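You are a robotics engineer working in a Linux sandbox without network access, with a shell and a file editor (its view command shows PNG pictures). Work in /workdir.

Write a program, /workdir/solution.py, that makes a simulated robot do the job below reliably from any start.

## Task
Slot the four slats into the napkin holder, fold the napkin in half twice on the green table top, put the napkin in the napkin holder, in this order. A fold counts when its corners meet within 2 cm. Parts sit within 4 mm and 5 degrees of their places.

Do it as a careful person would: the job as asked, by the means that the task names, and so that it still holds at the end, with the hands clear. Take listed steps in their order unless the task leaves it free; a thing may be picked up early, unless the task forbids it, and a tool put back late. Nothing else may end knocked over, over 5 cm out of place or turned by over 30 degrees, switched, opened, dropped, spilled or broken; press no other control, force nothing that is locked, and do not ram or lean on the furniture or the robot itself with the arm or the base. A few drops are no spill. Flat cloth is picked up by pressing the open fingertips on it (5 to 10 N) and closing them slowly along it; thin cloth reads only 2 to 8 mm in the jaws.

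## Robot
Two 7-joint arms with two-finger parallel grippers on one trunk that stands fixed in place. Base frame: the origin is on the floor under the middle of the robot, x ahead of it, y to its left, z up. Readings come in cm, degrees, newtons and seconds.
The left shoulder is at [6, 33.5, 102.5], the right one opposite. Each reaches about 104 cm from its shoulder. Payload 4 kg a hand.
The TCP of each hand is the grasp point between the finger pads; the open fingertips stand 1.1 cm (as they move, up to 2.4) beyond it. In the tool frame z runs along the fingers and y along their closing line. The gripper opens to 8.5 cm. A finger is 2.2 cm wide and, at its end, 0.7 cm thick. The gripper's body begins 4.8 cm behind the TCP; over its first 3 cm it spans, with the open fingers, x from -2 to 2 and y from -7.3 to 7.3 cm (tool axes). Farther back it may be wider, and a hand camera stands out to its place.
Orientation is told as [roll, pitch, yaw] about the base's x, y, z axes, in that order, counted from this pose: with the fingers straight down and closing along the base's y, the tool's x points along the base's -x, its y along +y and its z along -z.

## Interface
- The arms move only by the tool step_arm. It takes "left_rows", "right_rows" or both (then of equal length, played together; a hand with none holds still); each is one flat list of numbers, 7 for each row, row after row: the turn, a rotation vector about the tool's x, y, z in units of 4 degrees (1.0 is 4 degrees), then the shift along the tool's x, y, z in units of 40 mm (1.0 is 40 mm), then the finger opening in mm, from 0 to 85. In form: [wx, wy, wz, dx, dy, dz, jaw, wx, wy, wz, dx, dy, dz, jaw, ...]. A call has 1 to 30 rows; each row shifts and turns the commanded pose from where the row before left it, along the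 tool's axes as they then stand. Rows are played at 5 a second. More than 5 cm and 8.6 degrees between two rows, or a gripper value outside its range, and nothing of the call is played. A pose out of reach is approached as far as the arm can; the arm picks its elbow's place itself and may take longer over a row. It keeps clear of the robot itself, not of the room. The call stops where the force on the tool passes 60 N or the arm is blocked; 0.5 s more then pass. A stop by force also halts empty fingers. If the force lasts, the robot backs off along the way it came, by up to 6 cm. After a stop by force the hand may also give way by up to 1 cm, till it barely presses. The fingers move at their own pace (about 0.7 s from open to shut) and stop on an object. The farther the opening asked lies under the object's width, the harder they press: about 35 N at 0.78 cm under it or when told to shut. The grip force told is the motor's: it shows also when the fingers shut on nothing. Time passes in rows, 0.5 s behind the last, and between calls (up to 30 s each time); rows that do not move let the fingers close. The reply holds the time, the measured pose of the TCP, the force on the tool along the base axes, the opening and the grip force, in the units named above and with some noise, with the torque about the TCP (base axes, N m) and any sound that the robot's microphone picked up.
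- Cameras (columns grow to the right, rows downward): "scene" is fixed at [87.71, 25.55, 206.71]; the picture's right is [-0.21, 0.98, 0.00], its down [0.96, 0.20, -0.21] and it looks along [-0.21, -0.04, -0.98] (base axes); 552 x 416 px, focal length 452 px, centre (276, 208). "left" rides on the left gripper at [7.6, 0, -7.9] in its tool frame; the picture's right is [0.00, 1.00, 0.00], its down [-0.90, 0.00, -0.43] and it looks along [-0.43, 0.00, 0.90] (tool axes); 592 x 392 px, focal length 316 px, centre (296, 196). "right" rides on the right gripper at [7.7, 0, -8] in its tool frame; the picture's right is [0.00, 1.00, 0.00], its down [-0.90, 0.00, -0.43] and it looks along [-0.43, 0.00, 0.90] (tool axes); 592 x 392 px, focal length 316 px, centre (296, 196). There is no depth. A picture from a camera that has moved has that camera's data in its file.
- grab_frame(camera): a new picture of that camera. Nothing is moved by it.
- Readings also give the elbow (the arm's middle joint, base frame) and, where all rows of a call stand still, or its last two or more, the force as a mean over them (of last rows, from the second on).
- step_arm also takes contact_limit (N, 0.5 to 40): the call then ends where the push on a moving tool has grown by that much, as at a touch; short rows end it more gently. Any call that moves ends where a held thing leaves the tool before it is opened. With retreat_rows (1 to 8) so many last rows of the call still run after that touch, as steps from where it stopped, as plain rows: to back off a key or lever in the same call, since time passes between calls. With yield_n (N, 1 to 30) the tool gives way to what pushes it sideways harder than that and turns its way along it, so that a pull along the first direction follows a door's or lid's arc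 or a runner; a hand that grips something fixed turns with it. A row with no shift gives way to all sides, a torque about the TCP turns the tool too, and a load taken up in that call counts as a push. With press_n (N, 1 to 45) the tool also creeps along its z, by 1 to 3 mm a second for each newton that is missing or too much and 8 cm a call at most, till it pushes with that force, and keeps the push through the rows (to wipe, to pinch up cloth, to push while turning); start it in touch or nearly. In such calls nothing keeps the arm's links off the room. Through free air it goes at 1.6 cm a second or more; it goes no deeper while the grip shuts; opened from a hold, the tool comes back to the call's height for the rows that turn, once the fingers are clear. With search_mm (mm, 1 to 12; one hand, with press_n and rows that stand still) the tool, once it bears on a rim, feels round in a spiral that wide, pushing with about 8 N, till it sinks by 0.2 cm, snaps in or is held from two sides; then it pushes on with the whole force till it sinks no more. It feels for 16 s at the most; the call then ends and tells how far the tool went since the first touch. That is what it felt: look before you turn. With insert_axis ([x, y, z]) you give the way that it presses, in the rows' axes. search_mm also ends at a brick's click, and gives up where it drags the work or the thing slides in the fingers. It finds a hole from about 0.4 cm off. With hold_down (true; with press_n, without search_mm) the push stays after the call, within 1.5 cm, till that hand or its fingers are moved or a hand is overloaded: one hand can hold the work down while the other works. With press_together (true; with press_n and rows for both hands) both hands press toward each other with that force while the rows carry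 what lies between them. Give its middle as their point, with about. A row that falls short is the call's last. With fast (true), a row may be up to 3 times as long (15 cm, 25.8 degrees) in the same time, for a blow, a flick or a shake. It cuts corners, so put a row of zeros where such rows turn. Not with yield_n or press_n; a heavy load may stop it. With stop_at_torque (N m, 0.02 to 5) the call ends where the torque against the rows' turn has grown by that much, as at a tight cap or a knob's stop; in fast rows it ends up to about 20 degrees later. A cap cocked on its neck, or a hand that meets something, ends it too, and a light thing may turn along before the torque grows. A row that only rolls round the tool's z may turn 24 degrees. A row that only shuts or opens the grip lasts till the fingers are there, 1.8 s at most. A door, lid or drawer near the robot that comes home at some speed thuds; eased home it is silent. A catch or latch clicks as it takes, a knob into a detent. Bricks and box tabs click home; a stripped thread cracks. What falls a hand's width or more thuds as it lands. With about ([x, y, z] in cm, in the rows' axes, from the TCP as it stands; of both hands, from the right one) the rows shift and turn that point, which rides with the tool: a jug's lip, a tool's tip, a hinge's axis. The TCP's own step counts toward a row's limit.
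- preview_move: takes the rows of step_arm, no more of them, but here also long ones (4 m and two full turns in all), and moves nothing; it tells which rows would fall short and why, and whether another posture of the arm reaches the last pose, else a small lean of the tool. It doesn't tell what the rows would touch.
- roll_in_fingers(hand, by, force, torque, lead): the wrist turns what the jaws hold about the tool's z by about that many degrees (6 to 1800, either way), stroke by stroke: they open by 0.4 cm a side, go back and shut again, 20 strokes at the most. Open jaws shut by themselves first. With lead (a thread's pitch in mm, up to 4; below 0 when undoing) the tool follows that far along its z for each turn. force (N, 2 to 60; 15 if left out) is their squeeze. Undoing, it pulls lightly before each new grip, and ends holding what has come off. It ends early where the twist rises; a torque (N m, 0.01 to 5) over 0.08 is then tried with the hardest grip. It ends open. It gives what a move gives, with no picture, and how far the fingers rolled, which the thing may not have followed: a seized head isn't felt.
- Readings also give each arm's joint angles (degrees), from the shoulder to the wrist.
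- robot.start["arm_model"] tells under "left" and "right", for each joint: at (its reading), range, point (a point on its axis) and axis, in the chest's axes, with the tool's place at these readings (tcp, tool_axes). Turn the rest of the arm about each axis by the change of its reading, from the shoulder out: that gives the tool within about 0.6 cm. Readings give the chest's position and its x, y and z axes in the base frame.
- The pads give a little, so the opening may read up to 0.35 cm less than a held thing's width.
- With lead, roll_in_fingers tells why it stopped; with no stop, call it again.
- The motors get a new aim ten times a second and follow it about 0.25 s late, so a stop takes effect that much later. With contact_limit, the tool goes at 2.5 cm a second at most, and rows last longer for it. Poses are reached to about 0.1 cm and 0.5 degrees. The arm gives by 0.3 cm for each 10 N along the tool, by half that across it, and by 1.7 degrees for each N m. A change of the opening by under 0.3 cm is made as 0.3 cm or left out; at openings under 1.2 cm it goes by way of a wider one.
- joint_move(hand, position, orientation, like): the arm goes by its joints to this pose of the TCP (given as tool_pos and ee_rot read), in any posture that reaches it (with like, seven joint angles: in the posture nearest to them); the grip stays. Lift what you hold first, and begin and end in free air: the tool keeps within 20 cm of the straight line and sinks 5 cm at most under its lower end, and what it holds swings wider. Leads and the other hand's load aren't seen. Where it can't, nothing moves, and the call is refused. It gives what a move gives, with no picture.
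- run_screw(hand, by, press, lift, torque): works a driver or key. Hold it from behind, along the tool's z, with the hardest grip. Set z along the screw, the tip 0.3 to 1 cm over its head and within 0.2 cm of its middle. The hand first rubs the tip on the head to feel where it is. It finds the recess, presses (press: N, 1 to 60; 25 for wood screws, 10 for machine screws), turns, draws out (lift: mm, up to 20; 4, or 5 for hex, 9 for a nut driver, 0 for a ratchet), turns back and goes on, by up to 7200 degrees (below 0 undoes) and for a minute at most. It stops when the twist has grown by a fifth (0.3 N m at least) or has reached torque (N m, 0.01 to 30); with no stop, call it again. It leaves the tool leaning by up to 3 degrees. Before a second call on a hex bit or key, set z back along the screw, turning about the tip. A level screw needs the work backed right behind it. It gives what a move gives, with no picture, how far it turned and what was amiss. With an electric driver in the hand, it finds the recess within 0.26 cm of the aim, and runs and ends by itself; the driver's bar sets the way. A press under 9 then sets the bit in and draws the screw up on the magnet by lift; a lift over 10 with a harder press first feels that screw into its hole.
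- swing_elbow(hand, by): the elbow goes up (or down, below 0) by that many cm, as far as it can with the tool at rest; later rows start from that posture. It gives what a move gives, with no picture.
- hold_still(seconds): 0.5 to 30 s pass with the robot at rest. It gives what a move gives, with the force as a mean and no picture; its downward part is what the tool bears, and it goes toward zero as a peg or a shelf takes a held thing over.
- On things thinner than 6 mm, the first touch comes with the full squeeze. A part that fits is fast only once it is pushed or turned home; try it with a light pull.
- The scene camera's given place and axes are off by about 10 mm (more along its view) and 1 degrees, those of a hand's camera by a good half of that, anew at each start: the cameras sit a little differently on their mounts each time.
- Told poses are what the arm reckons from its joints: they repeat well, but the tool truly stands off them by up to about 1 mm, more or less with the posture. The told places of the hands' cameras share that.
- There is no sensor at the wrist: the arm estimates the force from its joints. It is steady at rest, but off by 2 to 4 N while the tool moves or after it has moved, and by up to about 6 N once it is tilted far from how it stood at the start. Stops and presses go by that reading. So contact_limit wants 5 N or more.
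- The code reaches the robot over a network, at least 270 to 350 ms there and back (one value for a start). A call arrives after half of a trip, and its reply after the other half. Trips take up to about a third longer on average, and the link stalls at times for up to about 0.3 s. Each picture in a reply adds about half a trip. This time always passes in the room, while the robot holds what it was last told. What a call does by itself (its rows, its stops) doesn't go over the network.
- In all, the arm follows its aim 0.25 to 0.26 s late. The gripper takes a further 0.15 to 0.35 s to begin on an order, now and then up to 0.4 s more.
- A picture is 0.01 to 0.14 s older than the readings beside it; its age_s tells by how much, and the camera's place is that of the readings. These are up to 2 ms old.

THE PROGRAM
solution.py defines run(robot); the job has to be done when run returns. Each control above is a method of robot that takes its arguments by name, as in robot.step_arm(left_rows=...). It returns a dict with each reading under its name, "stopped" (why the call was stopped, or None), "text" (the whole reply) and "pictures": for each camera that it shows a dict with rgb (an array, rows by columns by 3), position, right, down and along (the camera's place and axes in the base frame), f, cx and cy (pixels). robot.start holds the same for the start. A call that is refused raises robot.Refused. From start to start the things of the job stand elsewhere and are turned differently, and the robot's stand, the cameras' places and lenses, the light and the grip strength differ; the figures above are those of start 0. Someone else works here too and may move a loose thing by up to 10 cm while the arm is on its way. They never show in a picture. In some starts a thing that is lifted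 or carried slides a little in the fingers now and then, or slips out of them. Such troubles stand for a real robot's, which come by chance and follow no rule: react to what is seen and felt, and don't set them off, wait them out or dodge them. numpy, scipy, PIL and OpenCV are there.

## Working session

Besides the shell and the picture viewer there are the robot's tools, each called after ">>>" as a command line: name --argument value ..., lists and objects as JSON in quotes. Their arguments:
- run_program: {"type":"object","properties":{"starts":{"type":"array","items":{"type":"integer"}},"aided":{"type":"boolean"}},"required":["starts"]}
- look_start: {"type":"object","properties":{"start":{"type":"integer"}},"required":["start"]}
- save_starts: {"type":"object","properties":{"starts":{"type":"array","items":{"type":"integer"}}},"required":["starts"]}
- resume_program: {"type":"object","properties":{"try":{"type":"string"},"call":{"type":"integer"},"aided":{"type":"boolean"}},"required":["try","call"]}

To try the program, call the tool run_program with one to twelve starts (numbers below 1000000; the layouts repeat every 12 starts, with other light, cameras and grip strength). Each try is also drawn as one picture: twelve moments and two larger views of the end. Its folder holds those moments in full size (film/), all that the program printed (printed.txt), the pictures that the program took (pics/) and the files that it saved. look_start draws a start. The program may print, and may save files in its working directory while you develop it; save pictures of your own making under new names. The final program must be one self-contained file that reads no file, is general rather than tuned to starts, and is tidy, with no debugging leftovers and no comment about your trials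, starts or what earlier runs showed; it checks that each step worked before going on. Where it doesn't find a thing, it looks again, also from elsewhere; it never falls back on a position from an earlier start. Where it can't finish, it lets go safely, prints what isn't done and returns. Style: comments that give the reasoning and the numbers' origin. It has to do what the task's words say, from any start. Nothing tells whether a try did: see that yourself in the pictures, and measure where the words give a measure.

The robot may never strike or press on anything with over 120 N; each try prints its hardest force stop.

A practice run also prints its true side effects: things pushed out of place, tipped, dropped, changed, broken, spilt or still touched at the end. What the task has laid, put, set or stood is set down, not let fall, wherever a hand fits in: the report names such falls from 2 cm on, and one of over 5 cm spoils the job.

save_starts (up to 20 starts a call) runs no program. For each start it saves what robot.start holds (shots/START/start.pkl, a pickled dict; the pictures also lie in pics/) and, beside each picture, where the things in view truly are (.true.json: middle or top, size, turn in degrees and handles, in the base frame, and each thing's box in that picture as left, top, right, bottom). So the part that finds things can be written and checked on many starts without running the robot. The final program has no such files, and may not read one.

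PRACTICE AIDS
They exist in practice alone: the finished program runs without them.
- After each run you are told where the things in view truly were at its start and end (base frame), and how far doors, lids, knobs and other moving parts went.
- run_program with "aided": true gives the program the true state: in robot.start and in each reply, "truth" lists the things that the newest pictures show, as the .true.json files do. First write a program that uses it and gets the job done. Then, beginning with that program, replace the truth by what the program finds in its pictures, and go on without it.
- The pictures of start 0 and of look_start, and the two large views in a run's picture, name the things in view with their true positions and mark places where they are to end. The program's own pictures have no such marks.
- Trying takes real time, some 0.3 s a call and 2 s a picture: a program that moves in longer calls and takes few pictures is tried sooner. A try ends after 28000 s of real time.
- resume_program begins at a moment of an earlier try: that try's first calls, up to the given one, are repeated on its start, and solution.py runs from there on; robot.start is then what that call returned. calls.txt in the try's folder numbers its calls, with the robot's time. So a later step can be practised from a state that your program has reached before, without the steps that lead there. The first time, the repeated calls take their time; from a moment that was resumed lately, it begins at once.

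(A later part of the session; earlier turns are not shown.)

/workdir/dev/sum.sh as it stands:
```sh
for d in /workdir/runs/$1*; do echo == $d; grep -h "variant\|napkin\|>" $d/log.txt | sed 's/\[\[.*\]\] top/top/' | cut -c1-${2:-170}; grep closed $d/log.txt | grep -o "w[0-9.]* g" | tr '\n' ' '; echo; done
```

>>> run_program --starts '[0,1,2,3,4,5,7,9,11]' --aided true

```text
start 0: the program ran to its end; ended at 101 s after 51 calls; force stops 0; side effects: none; picture: runs/012_start0/film.png
truly, at the start (base frame, cm): napkin holder middle [66.6, -10.3, 76.1], turned -163.0 degrees; side slat middle [60.1, 56.7, 76.6], turned -126.0 degrees; side slat middle [62.8, 54.7, 76.6], turned -126.0 degrees; side slat middle [65.6, 52.7, 76.6], turned -126.0 degrees; side slat middle [68.3, 50.7, 76.6], turned -126.0 degrees; napkin middle [67.0, 25.1, 74.0], its own corners [[51.0, 42.4, 74.1], [50.0, 10.1, 74.1], [82.2, 8.5, 74.1], [83.2, 40.8, 74.1]], 100% lying open; green table top top [79.8, 25.0, 74.0], turned -90.0 degrees; napkin holder top [66.6, -10.3, 75.0], turned -163.0 degrees; slotted block middle [64.2, 53.7, 74.9], turned -126.0 degrees
truly, at the end (base frame, cm): napkin holder middle [66.6, -10.3, 76.1], turned -163.0 degrees; side slat middle [60.1, 56.7, 76.6], turned -126.0 degrees; side slat middle [62.8, 54.7, 76.6], turned -126.0 degrees; side slat middle [65.6, 52.7, 76.6], turned -126.0 degrees; side slat middle [68.3, 50.7, 76.6], turned -126.0 degrees; napkin middle [63.8, 18.3, 74.8], its own corners [[48.3, 12.5, 73.9], [58.2, 11.7, 76.7], [68.0, 19.7, 74.2], [66.1, 7.0, 74.4]], 35% lying open; green table top top [79.8, 25.0, 74.0], turned -90.0 degrees; napkin holder top [66.6, -10.3, 75.0], turned -163.0 degrees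; slotted block middle [64.2, 53.7, 74.9], turned -126.0 degrees

start 1: the program ran to its end; ended at 90 s after 45 calls; force stops 0; side effects: none; picture: runs/012_start1/film.png
truly, at the start (base frame, cm): napkin holder middle [68.3, -7.4, 76.1], turned 18.0 degrees; side slat middle [57.0, 60.3, 76.6], turned -104.0 degrees; side slat middle [60.3, 59.5, 76.6], turned -104.0 degrees; side slat middle [63.6, 58.7, 76.6], turned -104.0 degrees; side slat middle [66.9, 57.9, 76.6], turned -104.0 degrees; napkin middle [74.6, 28.8, 74.0], its own corners [[58.4, 45.9, 74.1], [57.7, 13.6, 74.1], [90.0, 12.3, 74.1], [90.6, 44.6, 74.1]], 100% lying open; green table top top [79.8, 30.0, 74.0], turned -90.0 degrees; napkin holder top [68.3, -7.4, 75.0], turned 18.0 degrees; slotted block middle [62.0, 59.1, 74.9], turned -104.0 degrees
truly, at the end (base frame, cm): napkin holder middle [68.3, -7.4, 76.1], turned 18.0 degrees; side slat middle [57.0, 60.3, 76.6], turned -104.0 degrees; side slat middle [60.3, 59.5, 76.6], turned -104.0 degrees; side slat middle [63.6, 58.7, 76.6], turned -104.0 degrees; side slat middle [66.9, 57.9, 76.6], turned -104.0 degrees; napkin middle [60.4, 37.4, 74.6], its own corners [[52.9, 42.6, 74.4], [54.3, 47.5, 74.1], [53.9, 47.4, 75.3], [52.6, 42.5, 74.1]], 29% lying open; green table top top [79.8, 30.0, 74.0], turned -90.0 degrees; napkin holder top [68.3, -7.4, 75.0], turned 18.0 degrees; slotted block middle [62.0, 59.1, 74.9], turned -104.0 degrees

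start 2: the program ran to its end; ended at 102 s after 51 calls; force stops 0; side effects: none; picture: runs/012_start2/film.png
truly, at the start (base frame, cm): napkin holder middle [67.8, -7.4, 76.1], turned 89.0 degrees; side slat middle [63.6, 58.1, 76.6], turned -122.0 degrees; side slat middle [66.5, 56.3, 76.6], turned -122.0 degrees; side slat middle [69.4, 54.5, 76.6], turned -122.0 degrees; side slat middle [72.3, 52.7, 76.6], turned -122.0 degrees; napkin middle [76.3, 25.7, 74.0], its own corners [[60.6, 43.4, 74.1], [58.9, 11.1, 74.1], [91.1, 8.8, 74.1], [92.9, 41.1, 74.1]], 100% lying open; green table top top [79.8, 25.0, 74.0], turned -90.0 degrees; napkin holder top [67.8, -7.4, 75.0], turned 89.0 degrees; slotted block middle [68.0, 55.4, 74.9], turned -122.0 degrees
truly, at the end (base frame, cm): napkin holder middle [67.8, -7.4, 76.1], turned 89.0 degrees; side slat middle [63.6, 58.1, 76.6], turned -122.0 degrees; side slat middle [66.5, 56.3, 76.6], turned -122.0 degrees; side slat middle [69.4, 54.5, 76.6], turned -122.0 degrees; side slat middle [72.3, 52.7, 76.6], turned -122.0 degrees; napkin middle [63.1, 19.3, 75.1], its own corners [[47.9, 15.7, 73.9], [59.0, 22.6, 76.7], [67.3, 30.2, 74.1], [57.2, 11.0, 74.1]], 33% lying open; green table top top [79.8, 25.0, 74.0], turned -90.0 degrees; napkin holder top [67.8, -7.4, 75.0], turned 89.0 degrees; slotted block middle [68.0, 55.4, 74.9], turned -122.0 degrees

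start 3: the program ran to its end; ended at 89 s after 45 calls; force stops 0; side effects: none; picture: runs/012_start3/film.png
truly, at the start (base frame, cm): napkin holder middle [73.1, -8.2, 76.1], turned 153.0 degrees; side slat middle [64.3, 61.3, 76.6], turned -123.0 degrees; side slat middle [67.1, 59.5, 76.6], turned -123.0 degrees; side slat middle [70.0, 57.6, 76.6], turned -123.0 degrees; side slat middle [72.9, 55.8, 76.6], turned -123.0 degrees; napkin middle [70.3, 25.0, 74.0], its own corners [[53.8, 41.9, 74.1], [53.6, 9.5, 74.1], [85.9, 8.7, 74.1], [86.1, 41.0, 74.1]], 100% lying open; green table top top [79.8, 25.0, 74.0], turned -90.0 degrees; napkin holder top [73.1, -8.2, 75.0], turned 153.0 degrees
truly, at the end (base frame, cm): napkin holder middle [73.1, -8.2, 76.1], turned 153.0 degrees; side slat middle [64.3, 61.3, 76.6], turned -123.0 degrees; side slat middle [67.1, 59.5, 76.6], turned -123.0 degrees; side slat middle [70.0, 57.6, 76.6], turned -123.0 degrees; side slat middle [72.9, 55.8, 76.6], turned -123.0 degrees; napkin middle [61.8, 37.7, 74.6], its own corners [[54.9, 44.3, 74.1], [54.4, 47.1, 75.2], [61.1, 33.9, 74.8], [55.6, 44.3, 74.1]], 29% lying open; green table top top [79.8, 25.0, 74.0], turned -90.0 degrees; napkin holder top [73.1, -8.2, 75.0], turned 153.0 degrees; slotted block middle [68.6, 58.6, 74.9], turned -123.0 degrees

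start 4: the program ran to its end; ended at 100 s after 51 calls; force stops 0; side effects: none; picture: runs/012_start4/film.png
truly, at the start (base frame, cm): napkin holder middle [71.3, -13.0, 76.1], turned -146.0 degrees; side slat middle [58.3, 53.5, 76.6], turned -100.0 degrees; side slat middle [61.7, 52.9, 76.6], turned -100.0 degrees; side slat middle [65.0, 52.3, 76.6], turned -100.0 degrees; side slat middle [68.4, 51.7, 76.6], turned -100.0 degrees; napkin middle [74.4, 24.7, 74.0], its own corners [[56.8, 40.4, 74.1], [58.9, 8.2, 74.1], [91.1, 9.6, 74.1], [89.1, 41.8, 74.1]], 100% lying open; green table top top [79.8, 25.0, 74.0], turned -90.0 degrees; napkin holder top [71.3, -13.0, 75.0], turned -146.0 degrees; slotted block middle [63.3, 52.6, 74.9], turned -100.0 degrees
truly, at the end (base frame, cm): napkin holder middle [71.3, -13.0, 76.1], turned -146.0 degrees; side slat middle [58.3, 53.5, 76.6], turned -100.0 degrees; side slat middle [61.7, 52.9, 76.6], turned -100.0 degrees; side slat middle [65.0, 52.3, 76.6], turned -100.0 degrees; side slat middle [68.4, 51.7, 76.6], turned -100.0 degrees; napkin middle [67.1, 17.1, 75.1], its own corners [[56.4, 17.2, 74.1], [66.3, 24.7, 74.8], [77.5, 20.7, 74.1], [59.1, 5.3, 74.1]], 35% lying open; green table top top [79.8, 25.0, 74.0], turned -90.0 degrees; napkin holder top [71.3, -13.0, 75.0], turned -146.0 degrees; slotted block middle [63.3, 52.6, 74.9], turned -100.0 degrees

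start 5: the program ran to its end; ended at 84 s after 45 calls; force stops 0; side effects: none; picture: runs/012_start5/film.png
truly, at the start (base frame, cm): napkin holder middle [64.1, -9.2, 76.1], turned 2.0 degrees; side slat middle [57.2, 52.8, 76.6], turned -73.0 degrees; side slat middle [60.4, 53.8, 76.6], turned -73.0 degrees; side slat middle [63.7, 54.8, 76.6], turned -73.0 degrees; side slat middle [66.9, 55.8, 76.6], turned -73.0 degrees; napkin middle [70.3, 24.9, 74.0], its own corners [[53.8, 41.9, 74.1], [53.6, 9.5, 74.1], [85.9, 8.6, 74.1], [86.2, 41.0, 74.1]], 100% lying open; green table top top [79.8, 25.0, 74.0], turned -90.0 degrees; napkin holder top [64.1, -9.2, 75.0], turned 2.0 degrees; slotted block middle [62.1, 54.3, 74.9], turned -73.0 degrees
truly, at the end (base frame, cm): napkin holder middle [64.1, -9.2, 76.1], turned 2.0 degrees; side slat middle [57.2, 52.8, 76.6], turned -73.0 degrees; side slat middle [60.4, 53.8, 76.6], turned -73.0 degrees; side slat middle [63.7, 54.8, 76.6], turned -73.0 degrees; side slat middle [66.9, 55.8, 76.6], turned -73.0 degrees; napkin middle [63.7, 30.1, 74.8], its own corners [[55.1, 41.5, 74.1], [64.8, 28.6, 76.8], [65.7, 18.9, 74.1], [54.5, 41.3, 74.1]], 35% lying open; green table top top [79.8, 25.0, 74.0], turned -90.0 degrees; napkin holder top [64.1, -9.2, 75.0], turned 2.0 degrees; slotted block middle [62.1, 54.3, 74.9], turned -73.0 degrees

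start 7: the program ran to its end; ended at 97 s after 49 calls; force stops 0; side effects: none; picture: runs/012_start7/film.png
truly, at the start (base frame, cm): napkin holder middle [74.6, -11.8, 76.1], turned 75.0 degrees; side slat middle [63.4, 54.5, 76.6], turned -97.0 degrees; side slat middle [66.8, 54.1, 76.6], turned -97.0 degrees; side slat middle [70.2, 53.7, 76.6], turned -97.0 degrees; side slat middle [73.6, 53.3, 76.6], turned -97.0 degrees; napkin middle [67.2, 26.1, 74.0], its own corners [[51.0, 43.2, 74.1], [50.3, 11.0, 74.1], [82.6, 9.6, 74.1], [83.3, 42.0, 74.1]], 100% lying open; green table top top [79.8, 25.0, 74.0], turned -90.0 degrees; napkin holder top [74.6, -11.8, 75.0], turned 75.0 degrees; slotted block middle [68.5, 53.9, 74.9], turned -97.0 degrees
truly, at the end (base frame, cm): napkin holder middle [74.6, -11.8, 76.1], turned 75.0 degrees; side slat middle [63.4, 54.5, 76.6], turned -97.0 degrees; side slat middle [66.8, 54.1, 76.6], turned -97.0 degrees; side slat middle [70.2, 53.7, 76.6], turned -97.0 degrees; side slat middle [73.6, 53.3, 76.6], turned -97.0 degrees; napkin middle [66.2, 18.9, 75.1], its own corners [[53.7, 14.6, 74.5], [60.8, 13.5, 74.1], [72.2, 18.8, 75.5], [66.7, 9.3, 74.1]], 28% lying open; green table top top [79.8, 25.0, 74.0], turned -90.0 degrees; napkin holder top [74.6, -11.8, 75.0], turned 75.0 degrees; slotted block middle [68.5, 53.9, 74.9], turned -97.0 degrees

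start 9: the program ran to its end; ended at 109 s after 49 calls; force stops 0; side effects: none; picture: runs/012_start9/film.png
truly, at the start (base frame, cm): napkin holder middle [72.5, -11.8, 76.1], turned -162.0 degrees; side slat middle [57.8, 57.2, 76.6], turned -74.0 degrees; side slat middle [61.1, 58.1, 76.6], turned -74.0 degrees; side slat middle [64.4, 59.1, 76.6], turned -74.0 degrees; side slat middle [67.6, 60.0, 76.6], turned -74.0 degrees; napkin middle [70.3, 25.0, 74.0], its own corners [[53.8, 41.9, 74.1], [53.6, 9.5, 74.1], [85.9, 8.7, 74.1], [86.1, 41.0, 74.1]], 100% lying open; green table top top [79.8, 25.0, 74.0], turned -90.0 degrees; napkin holder top [72.5, -11.8, 75.0], turned -162.0 degrees; slotted block middle [62.7, 58.6, 74.9], turned -74.0 degrees
truly, at the end (base frame, cm): napkin holder middle [72.5, -11.8, 76.1], turned -162.0 degrees; side slat middle [57.8, 57.2, 76.6], turned -74.0 degrees; side slat middle [61.1, 58.1, 76.6], turned -74.0 degrees; side slat middle [64.4, 59.1, 76.6], turned -74.0 degrees; side slat middle [67.6, 60.0, 76.6], turned -74.0 degrees; napkin middle [59.5, 19.5, 74.7], its own corners [[52.5, 10.7, 74.1], [54.2, 12.2, 74.5], [53.4, 11.3, 75.2], [55.8, 9.4, 74.1]], 27% lying open; green table top top [79.8, 25.0, 74.0], turned -90.0 degrees; napkin holder top [72.5, -11.8, 75.0], turned -162.0 degrees

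start 11: the program ran to its end; ended at 93 s after 45 calls; force stops 0; side effects: none; picture: runs/012_start11/film.png
truly, at the start (base frame, cm): napkin holder middle [69.6, -6.3, 76.1], turned -95.0 degrees; side slat middle [59.1, 57.8, 76.6], turned -88.0 degrees; side slat middle [62.4, 58.0, 76.6], turned -88.0 degrees; side slat middle [65.8, 58.1, 76.6], turned -88.0 degrees; side slat middle [69.2, 58.2, 76.6], turned -88.0 degrees; napkin middle [70.3, 25.0, 74.0], its own corners [[53.8, 41.9, 74.1], [53.6, 9.5, 74.1], [85.9, 8.7, 74.1], [86.1, 41.0, 74.1]], 100% lying open; green table top top [79.8, 25.0, 74.0], turned -90.0 degrees; napkin holder top [69.6, -6.3, 75.0], turned -95.0 degrees; slotted block middle [64.1, 58.0, 74.9], turned -88.0 degrees
truly, at the end (base frame, cm): napkin holder middle [69.6, -6.3, 76.1], turned -95.0 degrees; side slat middle [59.1, 57.8, 76.6], turned -88.0 degrees; side slat middle [62.4, 58.0, 76.6], turned -88.0 degrees; side slat middle [65.8, 58.1, 76.6], turned -88.0 degrees; side slat middle [69.2, 58.2, 76.6], turned -88.0 degrees; napkin middle [61.8, 31.9, 74.7], its own corners [[53.9, 43.0, 74.2], [58.5, 32.7, 75.8], [63.9, 24.9, 74.1], [53.2, 43.1, 74.1]], 31% lying open; green table top top [79.8, 25.0, 74.0], turned -90.0 degrees; napkin holder top [69.6, -6.3, 75.0], turned -95.0 degrees; slotted block middle [64.1, 58.0, 74.9], turned -88.0 degrees
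```

```bash
cd /workdir; for s in 0 1 2 3 4 5 7 9 11; do grep variant runs/012_start$s/log.txt; grep "napkin f1 \|swept\|napkin f2\|toppled\| > " runs/012_start$s/log.txt | sed 's/ top.* D / D /; s/   napkin //; s/, /,/g' | awk '/^f1 |^f2 |^f2down|^topp/{print $1,$NF;next}{print $1,$2}' | cut -c1-110| tr '\n' ' '; grep closed runs/012_start$s/log.txt | grep -o "w[0-9.]* g" | tr '\n' ' '; echo; done
```

```text
variant 0 5 8 under 3.2 4.3 1
f1 [1.2,2.7,31.2,31.5,31.9,32.3] swept [[52.4,39.9,74.1],[53.6,11.5,75.9],[53.1,9.4,74.1],[50.6,39.6,74.1]] swept [[52.4,40.0,74.1],[53.7,11.7,76.0],[53.5,8.7,74.1],[50.7,39.7,74.1]] f2hang [[48.7,11.3,76.6],[53.6,8.5,105.4],[72.4,8.4,93.4],[61.3,7.6,74.1]] f2half [[48.7,10.6,73.9],[52.9,32.3,86.2],[67.4,23.7,76.3],[65.9,7.5,74.5]] f2down [9.2,11.2,12.8,13.1,19.4,21.1] D [10.7,10.9,13.3,13.8,21.1,21.8] f2 [9.5,10.3,12.8,12.9,18.6,21.0] w0.2 g w0.2 g w0.55 g w0.73 g 
variant 1 0 8 over 3.2 4.3 1
f1 [0.6,1.2,32.0,32.1,32.2,32.3] swept [[52.8,42.9,74.2],[54.2,14.4,77.3],[52.7,14.2,74.8],[52.2,42.9,74.1]] swept [[53.3,42.5,74.2],[53.6,14.4,77.6],[53.3,14.2,74.8],[52.7,42.5,74.1]] f2half [[53.3,42.5,74.2],[52.9,30.7,88.6],[52.8,30.7,85.8],[52.7,42.5,74.1]] f2down [0.3,0.4,0.7,2.7,2.8,2.9] f2 [0.4,1.3,5.0,5.1,5.2,5.3] w0.2 g w0.2 g w0.24 g w0.24 g 
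variant 2 9 8 under 3.2 4.3 1
f1 [1.6,1.9,30.1,31.0,31.7,32.6] swept [[55.0,42.4,74.1],[51.7,12.4,75.4],[50.2,12.6,75.8],[54.4,40.7,74.1]] swept [[55.3,42.4,74.1],[51.7,12.4,75.5],[50.3,12.8,75.1],[54.4,40.8,74.1]] f2hang [[48.3,13.2,75.3],[51.5,9.2,104.9],[72.3,12.0,91.4],[56.6,11.5,74.1]] f2half [[48.0,14.3,73.9],[54.3,33.1,85.9],[68.3,27.9,74.1],[56.6,11.7,74.1]] f2down [9.1,10.1,12.7,14.9,20.3,24.7] D [10.0,10.1,14.6,15.2,21.7,24.7] f2 [10.4,11.6,12.0,13.4,21.7,24.2] w0.2 g w0.2 g w0.62 g w0.04 g 
variant 3 5 12 over 3.2 4.3 1
f1 [0.7,1.0,32.1,32.1,32.3,32.4] swept [[54.7,44.1,74.1],[54.3,15.5,75.4],[54.3,14.4,74.1],[54.8,44.4,74.1]] swept [[55.4,44.1,74.1],[54.4,15.5,75.8],[53.4,13.1,74.1],[55.6,44.4,74.1]] f2half [[55.3,44.1,74.1],[54.8,32.0,86.7],[64.0,26.7,76.3],[55.6,44.4,74.1]] f2down [0.6,0.9,1.0,11.6,11.8,12.2] f2 [0.7,3.0,3.2,11.8,12.1,14.8] w0.2 g w0.2 g w0.2 g w0.2 g 
variant 4 5 5 under 3.2 4.3 1
f1 [1.1,1.8,31.6,31.9,32.1,32.4] swept [[54.1,40.0,74.2],[53.4,10.5,75.7],[52.1,8.7,74.1],[52.5,39.5,74.1]] swept [[54.2,40.2,74.2],[53.5,10.6,75.5],[52.6,7.8,74.1],[52.6,39.7,74.1]] f2hang [[57.2,6.6,74.1],[53.5,7.4,104.9],[68.5,14.4,91.3],[60.3,4.2,74.1]] f2half [[55.4,13.3,74.1],[53.8,31.4,85.7],[74.6,25.5,74.1],[60.0,6.3,74.1]] f2down [10.1,12.0,12.0,17.4,23.1,24.6] D [10.5,11.9,13.2,19.7,22.7,24.8] f2 [11.9,12.2,12.4,20.7,21.4,24.0] w0.2 g w0.2 g w0.59 g w0.77 g 
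variant 5 9 8 over 3.2 4.3 1
f1 [0.6,1.8,31.9,31.9,32.2,32.2] swept [[55.1,41.2,74.1],[54.3,12.2,75.6],[52.2,10.6,74.1],[54.6,41.1,74.1]] swept [[55.3,41.7,74.1],[54.4,12.4,75.8],[52.6,9.9,74.1],[54.8,41.7,74.1]] f2half [[55.3,41.8,74.1],[55.2,28.7,86.7],[64.9,20.2,74.1],[54.8,41.7,74.1]] f2down [0.6,12.1,12.3,12.7,24.7,24.8] f2 [0.6,10.1,16.4,16.6,25.0,25.0] w0.2 g w0.2 g w0.32 g w0.15 g 
variant 7 0 16 under 5.4 4.5 1
f1 [0.7,1.3,31.2,31.3,32.1,32.2] swept [[52.9,41.2,74.1],[52.9,13.0,74.1],[52.7,11.7,74.1],[52.3,40.6,74.1]] swept [[53.0,40.8,74.1],[54.2,13.4,74.2],[53.5,9.1,74.1],[52.8,40.5,74.1]] f2hang [[52.5,7.2,77.1],[54.1,7.8,102.0],[68.7,8.7,88.0],[63.3,11.3,74.1]] f2half [[53.9,13.6,74.2],[54.4,32.0,83.0],[69.6,22.3,76.4],[67.7,11.1,74.1]] f2down [7.5,8.5,10.5,10.7,14.1,19.1] f2 [7.2,7.2,11.1,12.6,14.0,19.0] w0.19 g w0.19 g w0.19 g w0.16 g 
variant 9 0 16 under 5.4 4.5 0
f1 [0.3,1.2,32.1,32.1,32.2,32.3] swept [[52.8,39.1,74.2],[53.6,10.7,74.2],[52.5,10.2,74.1],[52.5,39.3,74.1]] swept [[56.6,38.2,74.2],[54.4,10.9,74.7],[52.5,9.5,75.9],[56.5,38.4,74.1]] f2hang [[52.2,8.3,77.5],[54.4,5.3,102.4],[52.8,3.9,103.7],[53.6,8.6,76.1]] f2half [[51.4,13.9,74.1],[55.2,29.4,83.3],[53.6,27.9,84.4],[54.2,11.8,74.1]] f2down [2.3,2.5,3.5,3.6,4.2,4.4] f2 [1.4,1.5,2.3,3.2,3.3,3.5] w0.2 g w0.2 g w0.48 g w0.11 g 
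variant 11 5 8 over 2.0 3.2 1
f1 [0.7,1.7,32.1,32.1,32.2,32.3] swept [[53.9,43.1,74.2],[52.5,12.9,75.5],[49.7,11.5,74.1],[53.2,43.1,74.1]] swept [[54.0,43.1,74.2],[52.5,13.1,75.7],[50.2,11.2,74.1],[53.3,43.2,74.1]] f2half [[54.0,43.2,74.2],[53.7,30.0,86.8],[62.5,23.9,74.1],[53.3,43.2,74.1]] f2down [0.7,10.0,10.8,11.2,20.7,21.1] f2 [0.7,9.6,11.4,11.8,20.7,21.1] w0.44 g w0.21 g w0.15 g w0.65 g 
```

```bash
cd /workdir && ls && ls runs | tail -20 && cat dev/m1.py
```

```text
dev
m_hand.png
m_scene.png
pics
runs
shots
solution.py
start0
z.png
010_start7
010_start8
010_start9
011_start0
011_start1
011_start2
011_start3
011_start4
011_start5
011_start7
011_start9
012_start0
012_start1
012_start11
012_start2
012_start3
012_start4
012_start5
012_start7
012_start9
import math

import cv2
import numpy as np
from scipy.spatial.transform import Rotation as Rot

HANDS = ("left", "right")
UPPER_ARM, FOREARM, HAND_LENGTH = 42.08, 31.43, 30.95
FINGERS_DOWN = np.diag([1.0, -1.0, -1.0])


def unit(azimuth):
    a = math.radians(azimuth)
    return np.array([math.cos(a), math.sin(a), 0.0])


def azimuth_of(v):
    return math.degrees(math.atan2(v[1], v[0]))


def wrap(angle, period=360.0):
    return (angle + period / 2) % period - period / 2


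def turn_z(angle):
    c, s = math.cos(math.radians(angle)), math.sin(math.radians(angle))
    return np.array([[c, -s, 0.0], [s, c, 0.0], [0.0, 0.0, 1.0]])


def turn_by(rotvec):
    return cv2.Rodrigues(np.radians(np.array(rotvec, float)))[0]


def rotvec_of(matrix):
    return Rot.from_matrix(matrix).as_rotvec(degrees=True)


def aim(heading, tilt=0.0):
    return turn_z(heading) @ turn_by([0.0, -tilt, 0.0]) @ FINGERS_DOWN


def split_axes(axes):
    d = axes[:, 2]
    lean = d[:2] / max(np.hypot(*d[:2]), 1e-9) * math.degrees(math.acos(np.clip(-d[2], -1, 1)))
    return np.r_[azimuth_of((turn_by([lean[1], -lean[0], 0]).T @ axes)[:, 0]), lean]


def join_axes(angles):
    return turn_by([angles[2], -angles[1], 0]) @ turn_z(angles[0]) @ FINGERS_DOWN


def tip_reach(opening):
    return math.sqrt(5.75 ** 2 - (opening / 2 - 0.55) ** 2) - 3.3


def tip_offset(axes, opening=0.0):
    return axes @ [-1.1 * np.clip(axes[2, 0] / 0.1, -1, 1), 0.0, tip_reach(opening)]


class Arms:
    def __init__(self, robot):
        self.robot = robot
        self.reading = robot.start
        chest = np.array(robot.start["chest position"], float)
        self.shoulder = {h: chest + [6.0, s * 33.5, 0.0] for h, s in zip(HANDS, (1, -1))}
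        self.jaw = {h: float(np.clip(robot.start[h + "_width"], 0, 8.5)) for h in HANDS}

    def pose(self, hand):
        r = self.reading
        axes = Rot.from_euler("xyz", r[hand + "_ee_rot"], degrees=True).as_matrix() @ np.diag([-1.0, 1.0, -1.0])
        return np.array(r[hand + "_tool_pos"], float), axes

    def width(self, hand):
        return self.reading[hand + "_width"]

    def force(self, hand):
        return np.array(self.reading[hand + "_contact_force"], float)

    def posture(self, hand, place, axes):
        d = axes[:, 2]
        span = np.asarray(place, float) - HAND_LENGTH * d - self.shoulder[hand]
        stretch = np.linalg.norm(span)
        cosine = (stretch ** 2 + FOREARM ** 2 - UPPER_ARM ** 2) / (2 * stretch * FOREARM)
        slope = math.asin(span[2] / stretch) - math.acos(min(1.0, cosine))
        forearm = unit(azimuth_of(span)) * math.cos(slope) + [0, 0, math.sin(slope)]
        bend = math.degrees(math.acos(np.clip(forearm @ d, -1, 1)))
        outward = forearm - (forearm @ d) * d
        roll = math.degrees(math.atan2(-np.cross(d, outward) @ axes[:, 0], outward @ axes[:, 0]))
        across = unit(azimuth_of(span) + 90)
        twist = math.degrees(math.atan2(across @ d, np.cross(across, forearm) @ d))
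        return stretch, bend, twist, roll, azimuth_of(span)

    def margin(self, hand, place, axes):
        stretch, bend, twist, roll, _ = self.posture(hand, place, axes)
        return min(73.4 - stretch, stretch - 34, (116 - bend) / 3, (bend - 18) / 3, (100 - abs(twist)) / 8,
                   (170 - abs(roll)) / 5)

    def _angles(self, hand, place, axes):
        angles = split_axes(axes)
        *_, roll, azimuth = self.posture(hand, place, axes)
        angles[0] = azimuth + roll + wrap(angles[0] - azimuth - roll)
        return angles

    def rows(self, ways, step=4.0, turn=8.0):
        state, out = {}, {h: [] for h in ways}
        for h in ways:
            place, axes = self.pose(h)
            state[h] = [place, axes, self._angles(h, place, axes), self.jaw[h]]
        for k in range(max(len(w) for w in ways.values())):
            goals, count = {}, 1
            for h, way in ways.items():
                place, axes, angles, jaw = state[h]
                point = way[min(k, len(way) - 1)]
                goal = np.asarray(point[0], float), self._angles(h, point[0], point[1])
                goals[h] = goal + (point[2] if len(point) > 2 else jaw,)
                change = goal[1] - angles
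                count = max(count, math.ceil(np.linalg.norm(goal[0] - place) / step - 0.02),
                            math.ceil((abs(change[0]) + np.hypot(*change[1:])) / turn - 0.02))
            for h, (goal, goal_angles, jaw) in goals.items():
                place, axes, angles, _ = state[h]
                for i in range(1, count + 1):
                    ahead = join_axes(angles + (goal_angles - angles) * i / count)
                    shift = axes.T @ (goal - place) / count
                    out[h].append([*rotvec_of(axes.T @ ahead) / 4, *shift / 4, jaw * 10])
                    axes = ahead
                state[h] = [goal, axes, goal_angles, jaw]
        return out

    def play(self, rows, **options):
        total = len(next(iter(rows.values())))
        for first in range(0, total, 30):
            part = {h: r[first:first + 30] for h, r in rows.items()}
            self.reading = self.robot.step_arm(
                **{h + "_rows": [float(x) for row in r for x in row] for h, r in part.items()}, **options)
            for h, r in part.items():
                self.jaw[h] = r[-1][6] / 10
            if self.reading["stopped"] or "out of reach" in self.reading["text"]:
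                return False
        return True

    def follow(self, ways, step=4.0, **options):
        return self.play(self.rows(ways, step), **options)

    def move(self, hand, *way, step=4.0, **options):
        return self.follow({hand: way}, step, **options)

    def grip(self, hands, *openings, **options):
        return self.play({h: [[0.0] * 6 + [w * 10] for w in openings] for h in hands}, **options)
```

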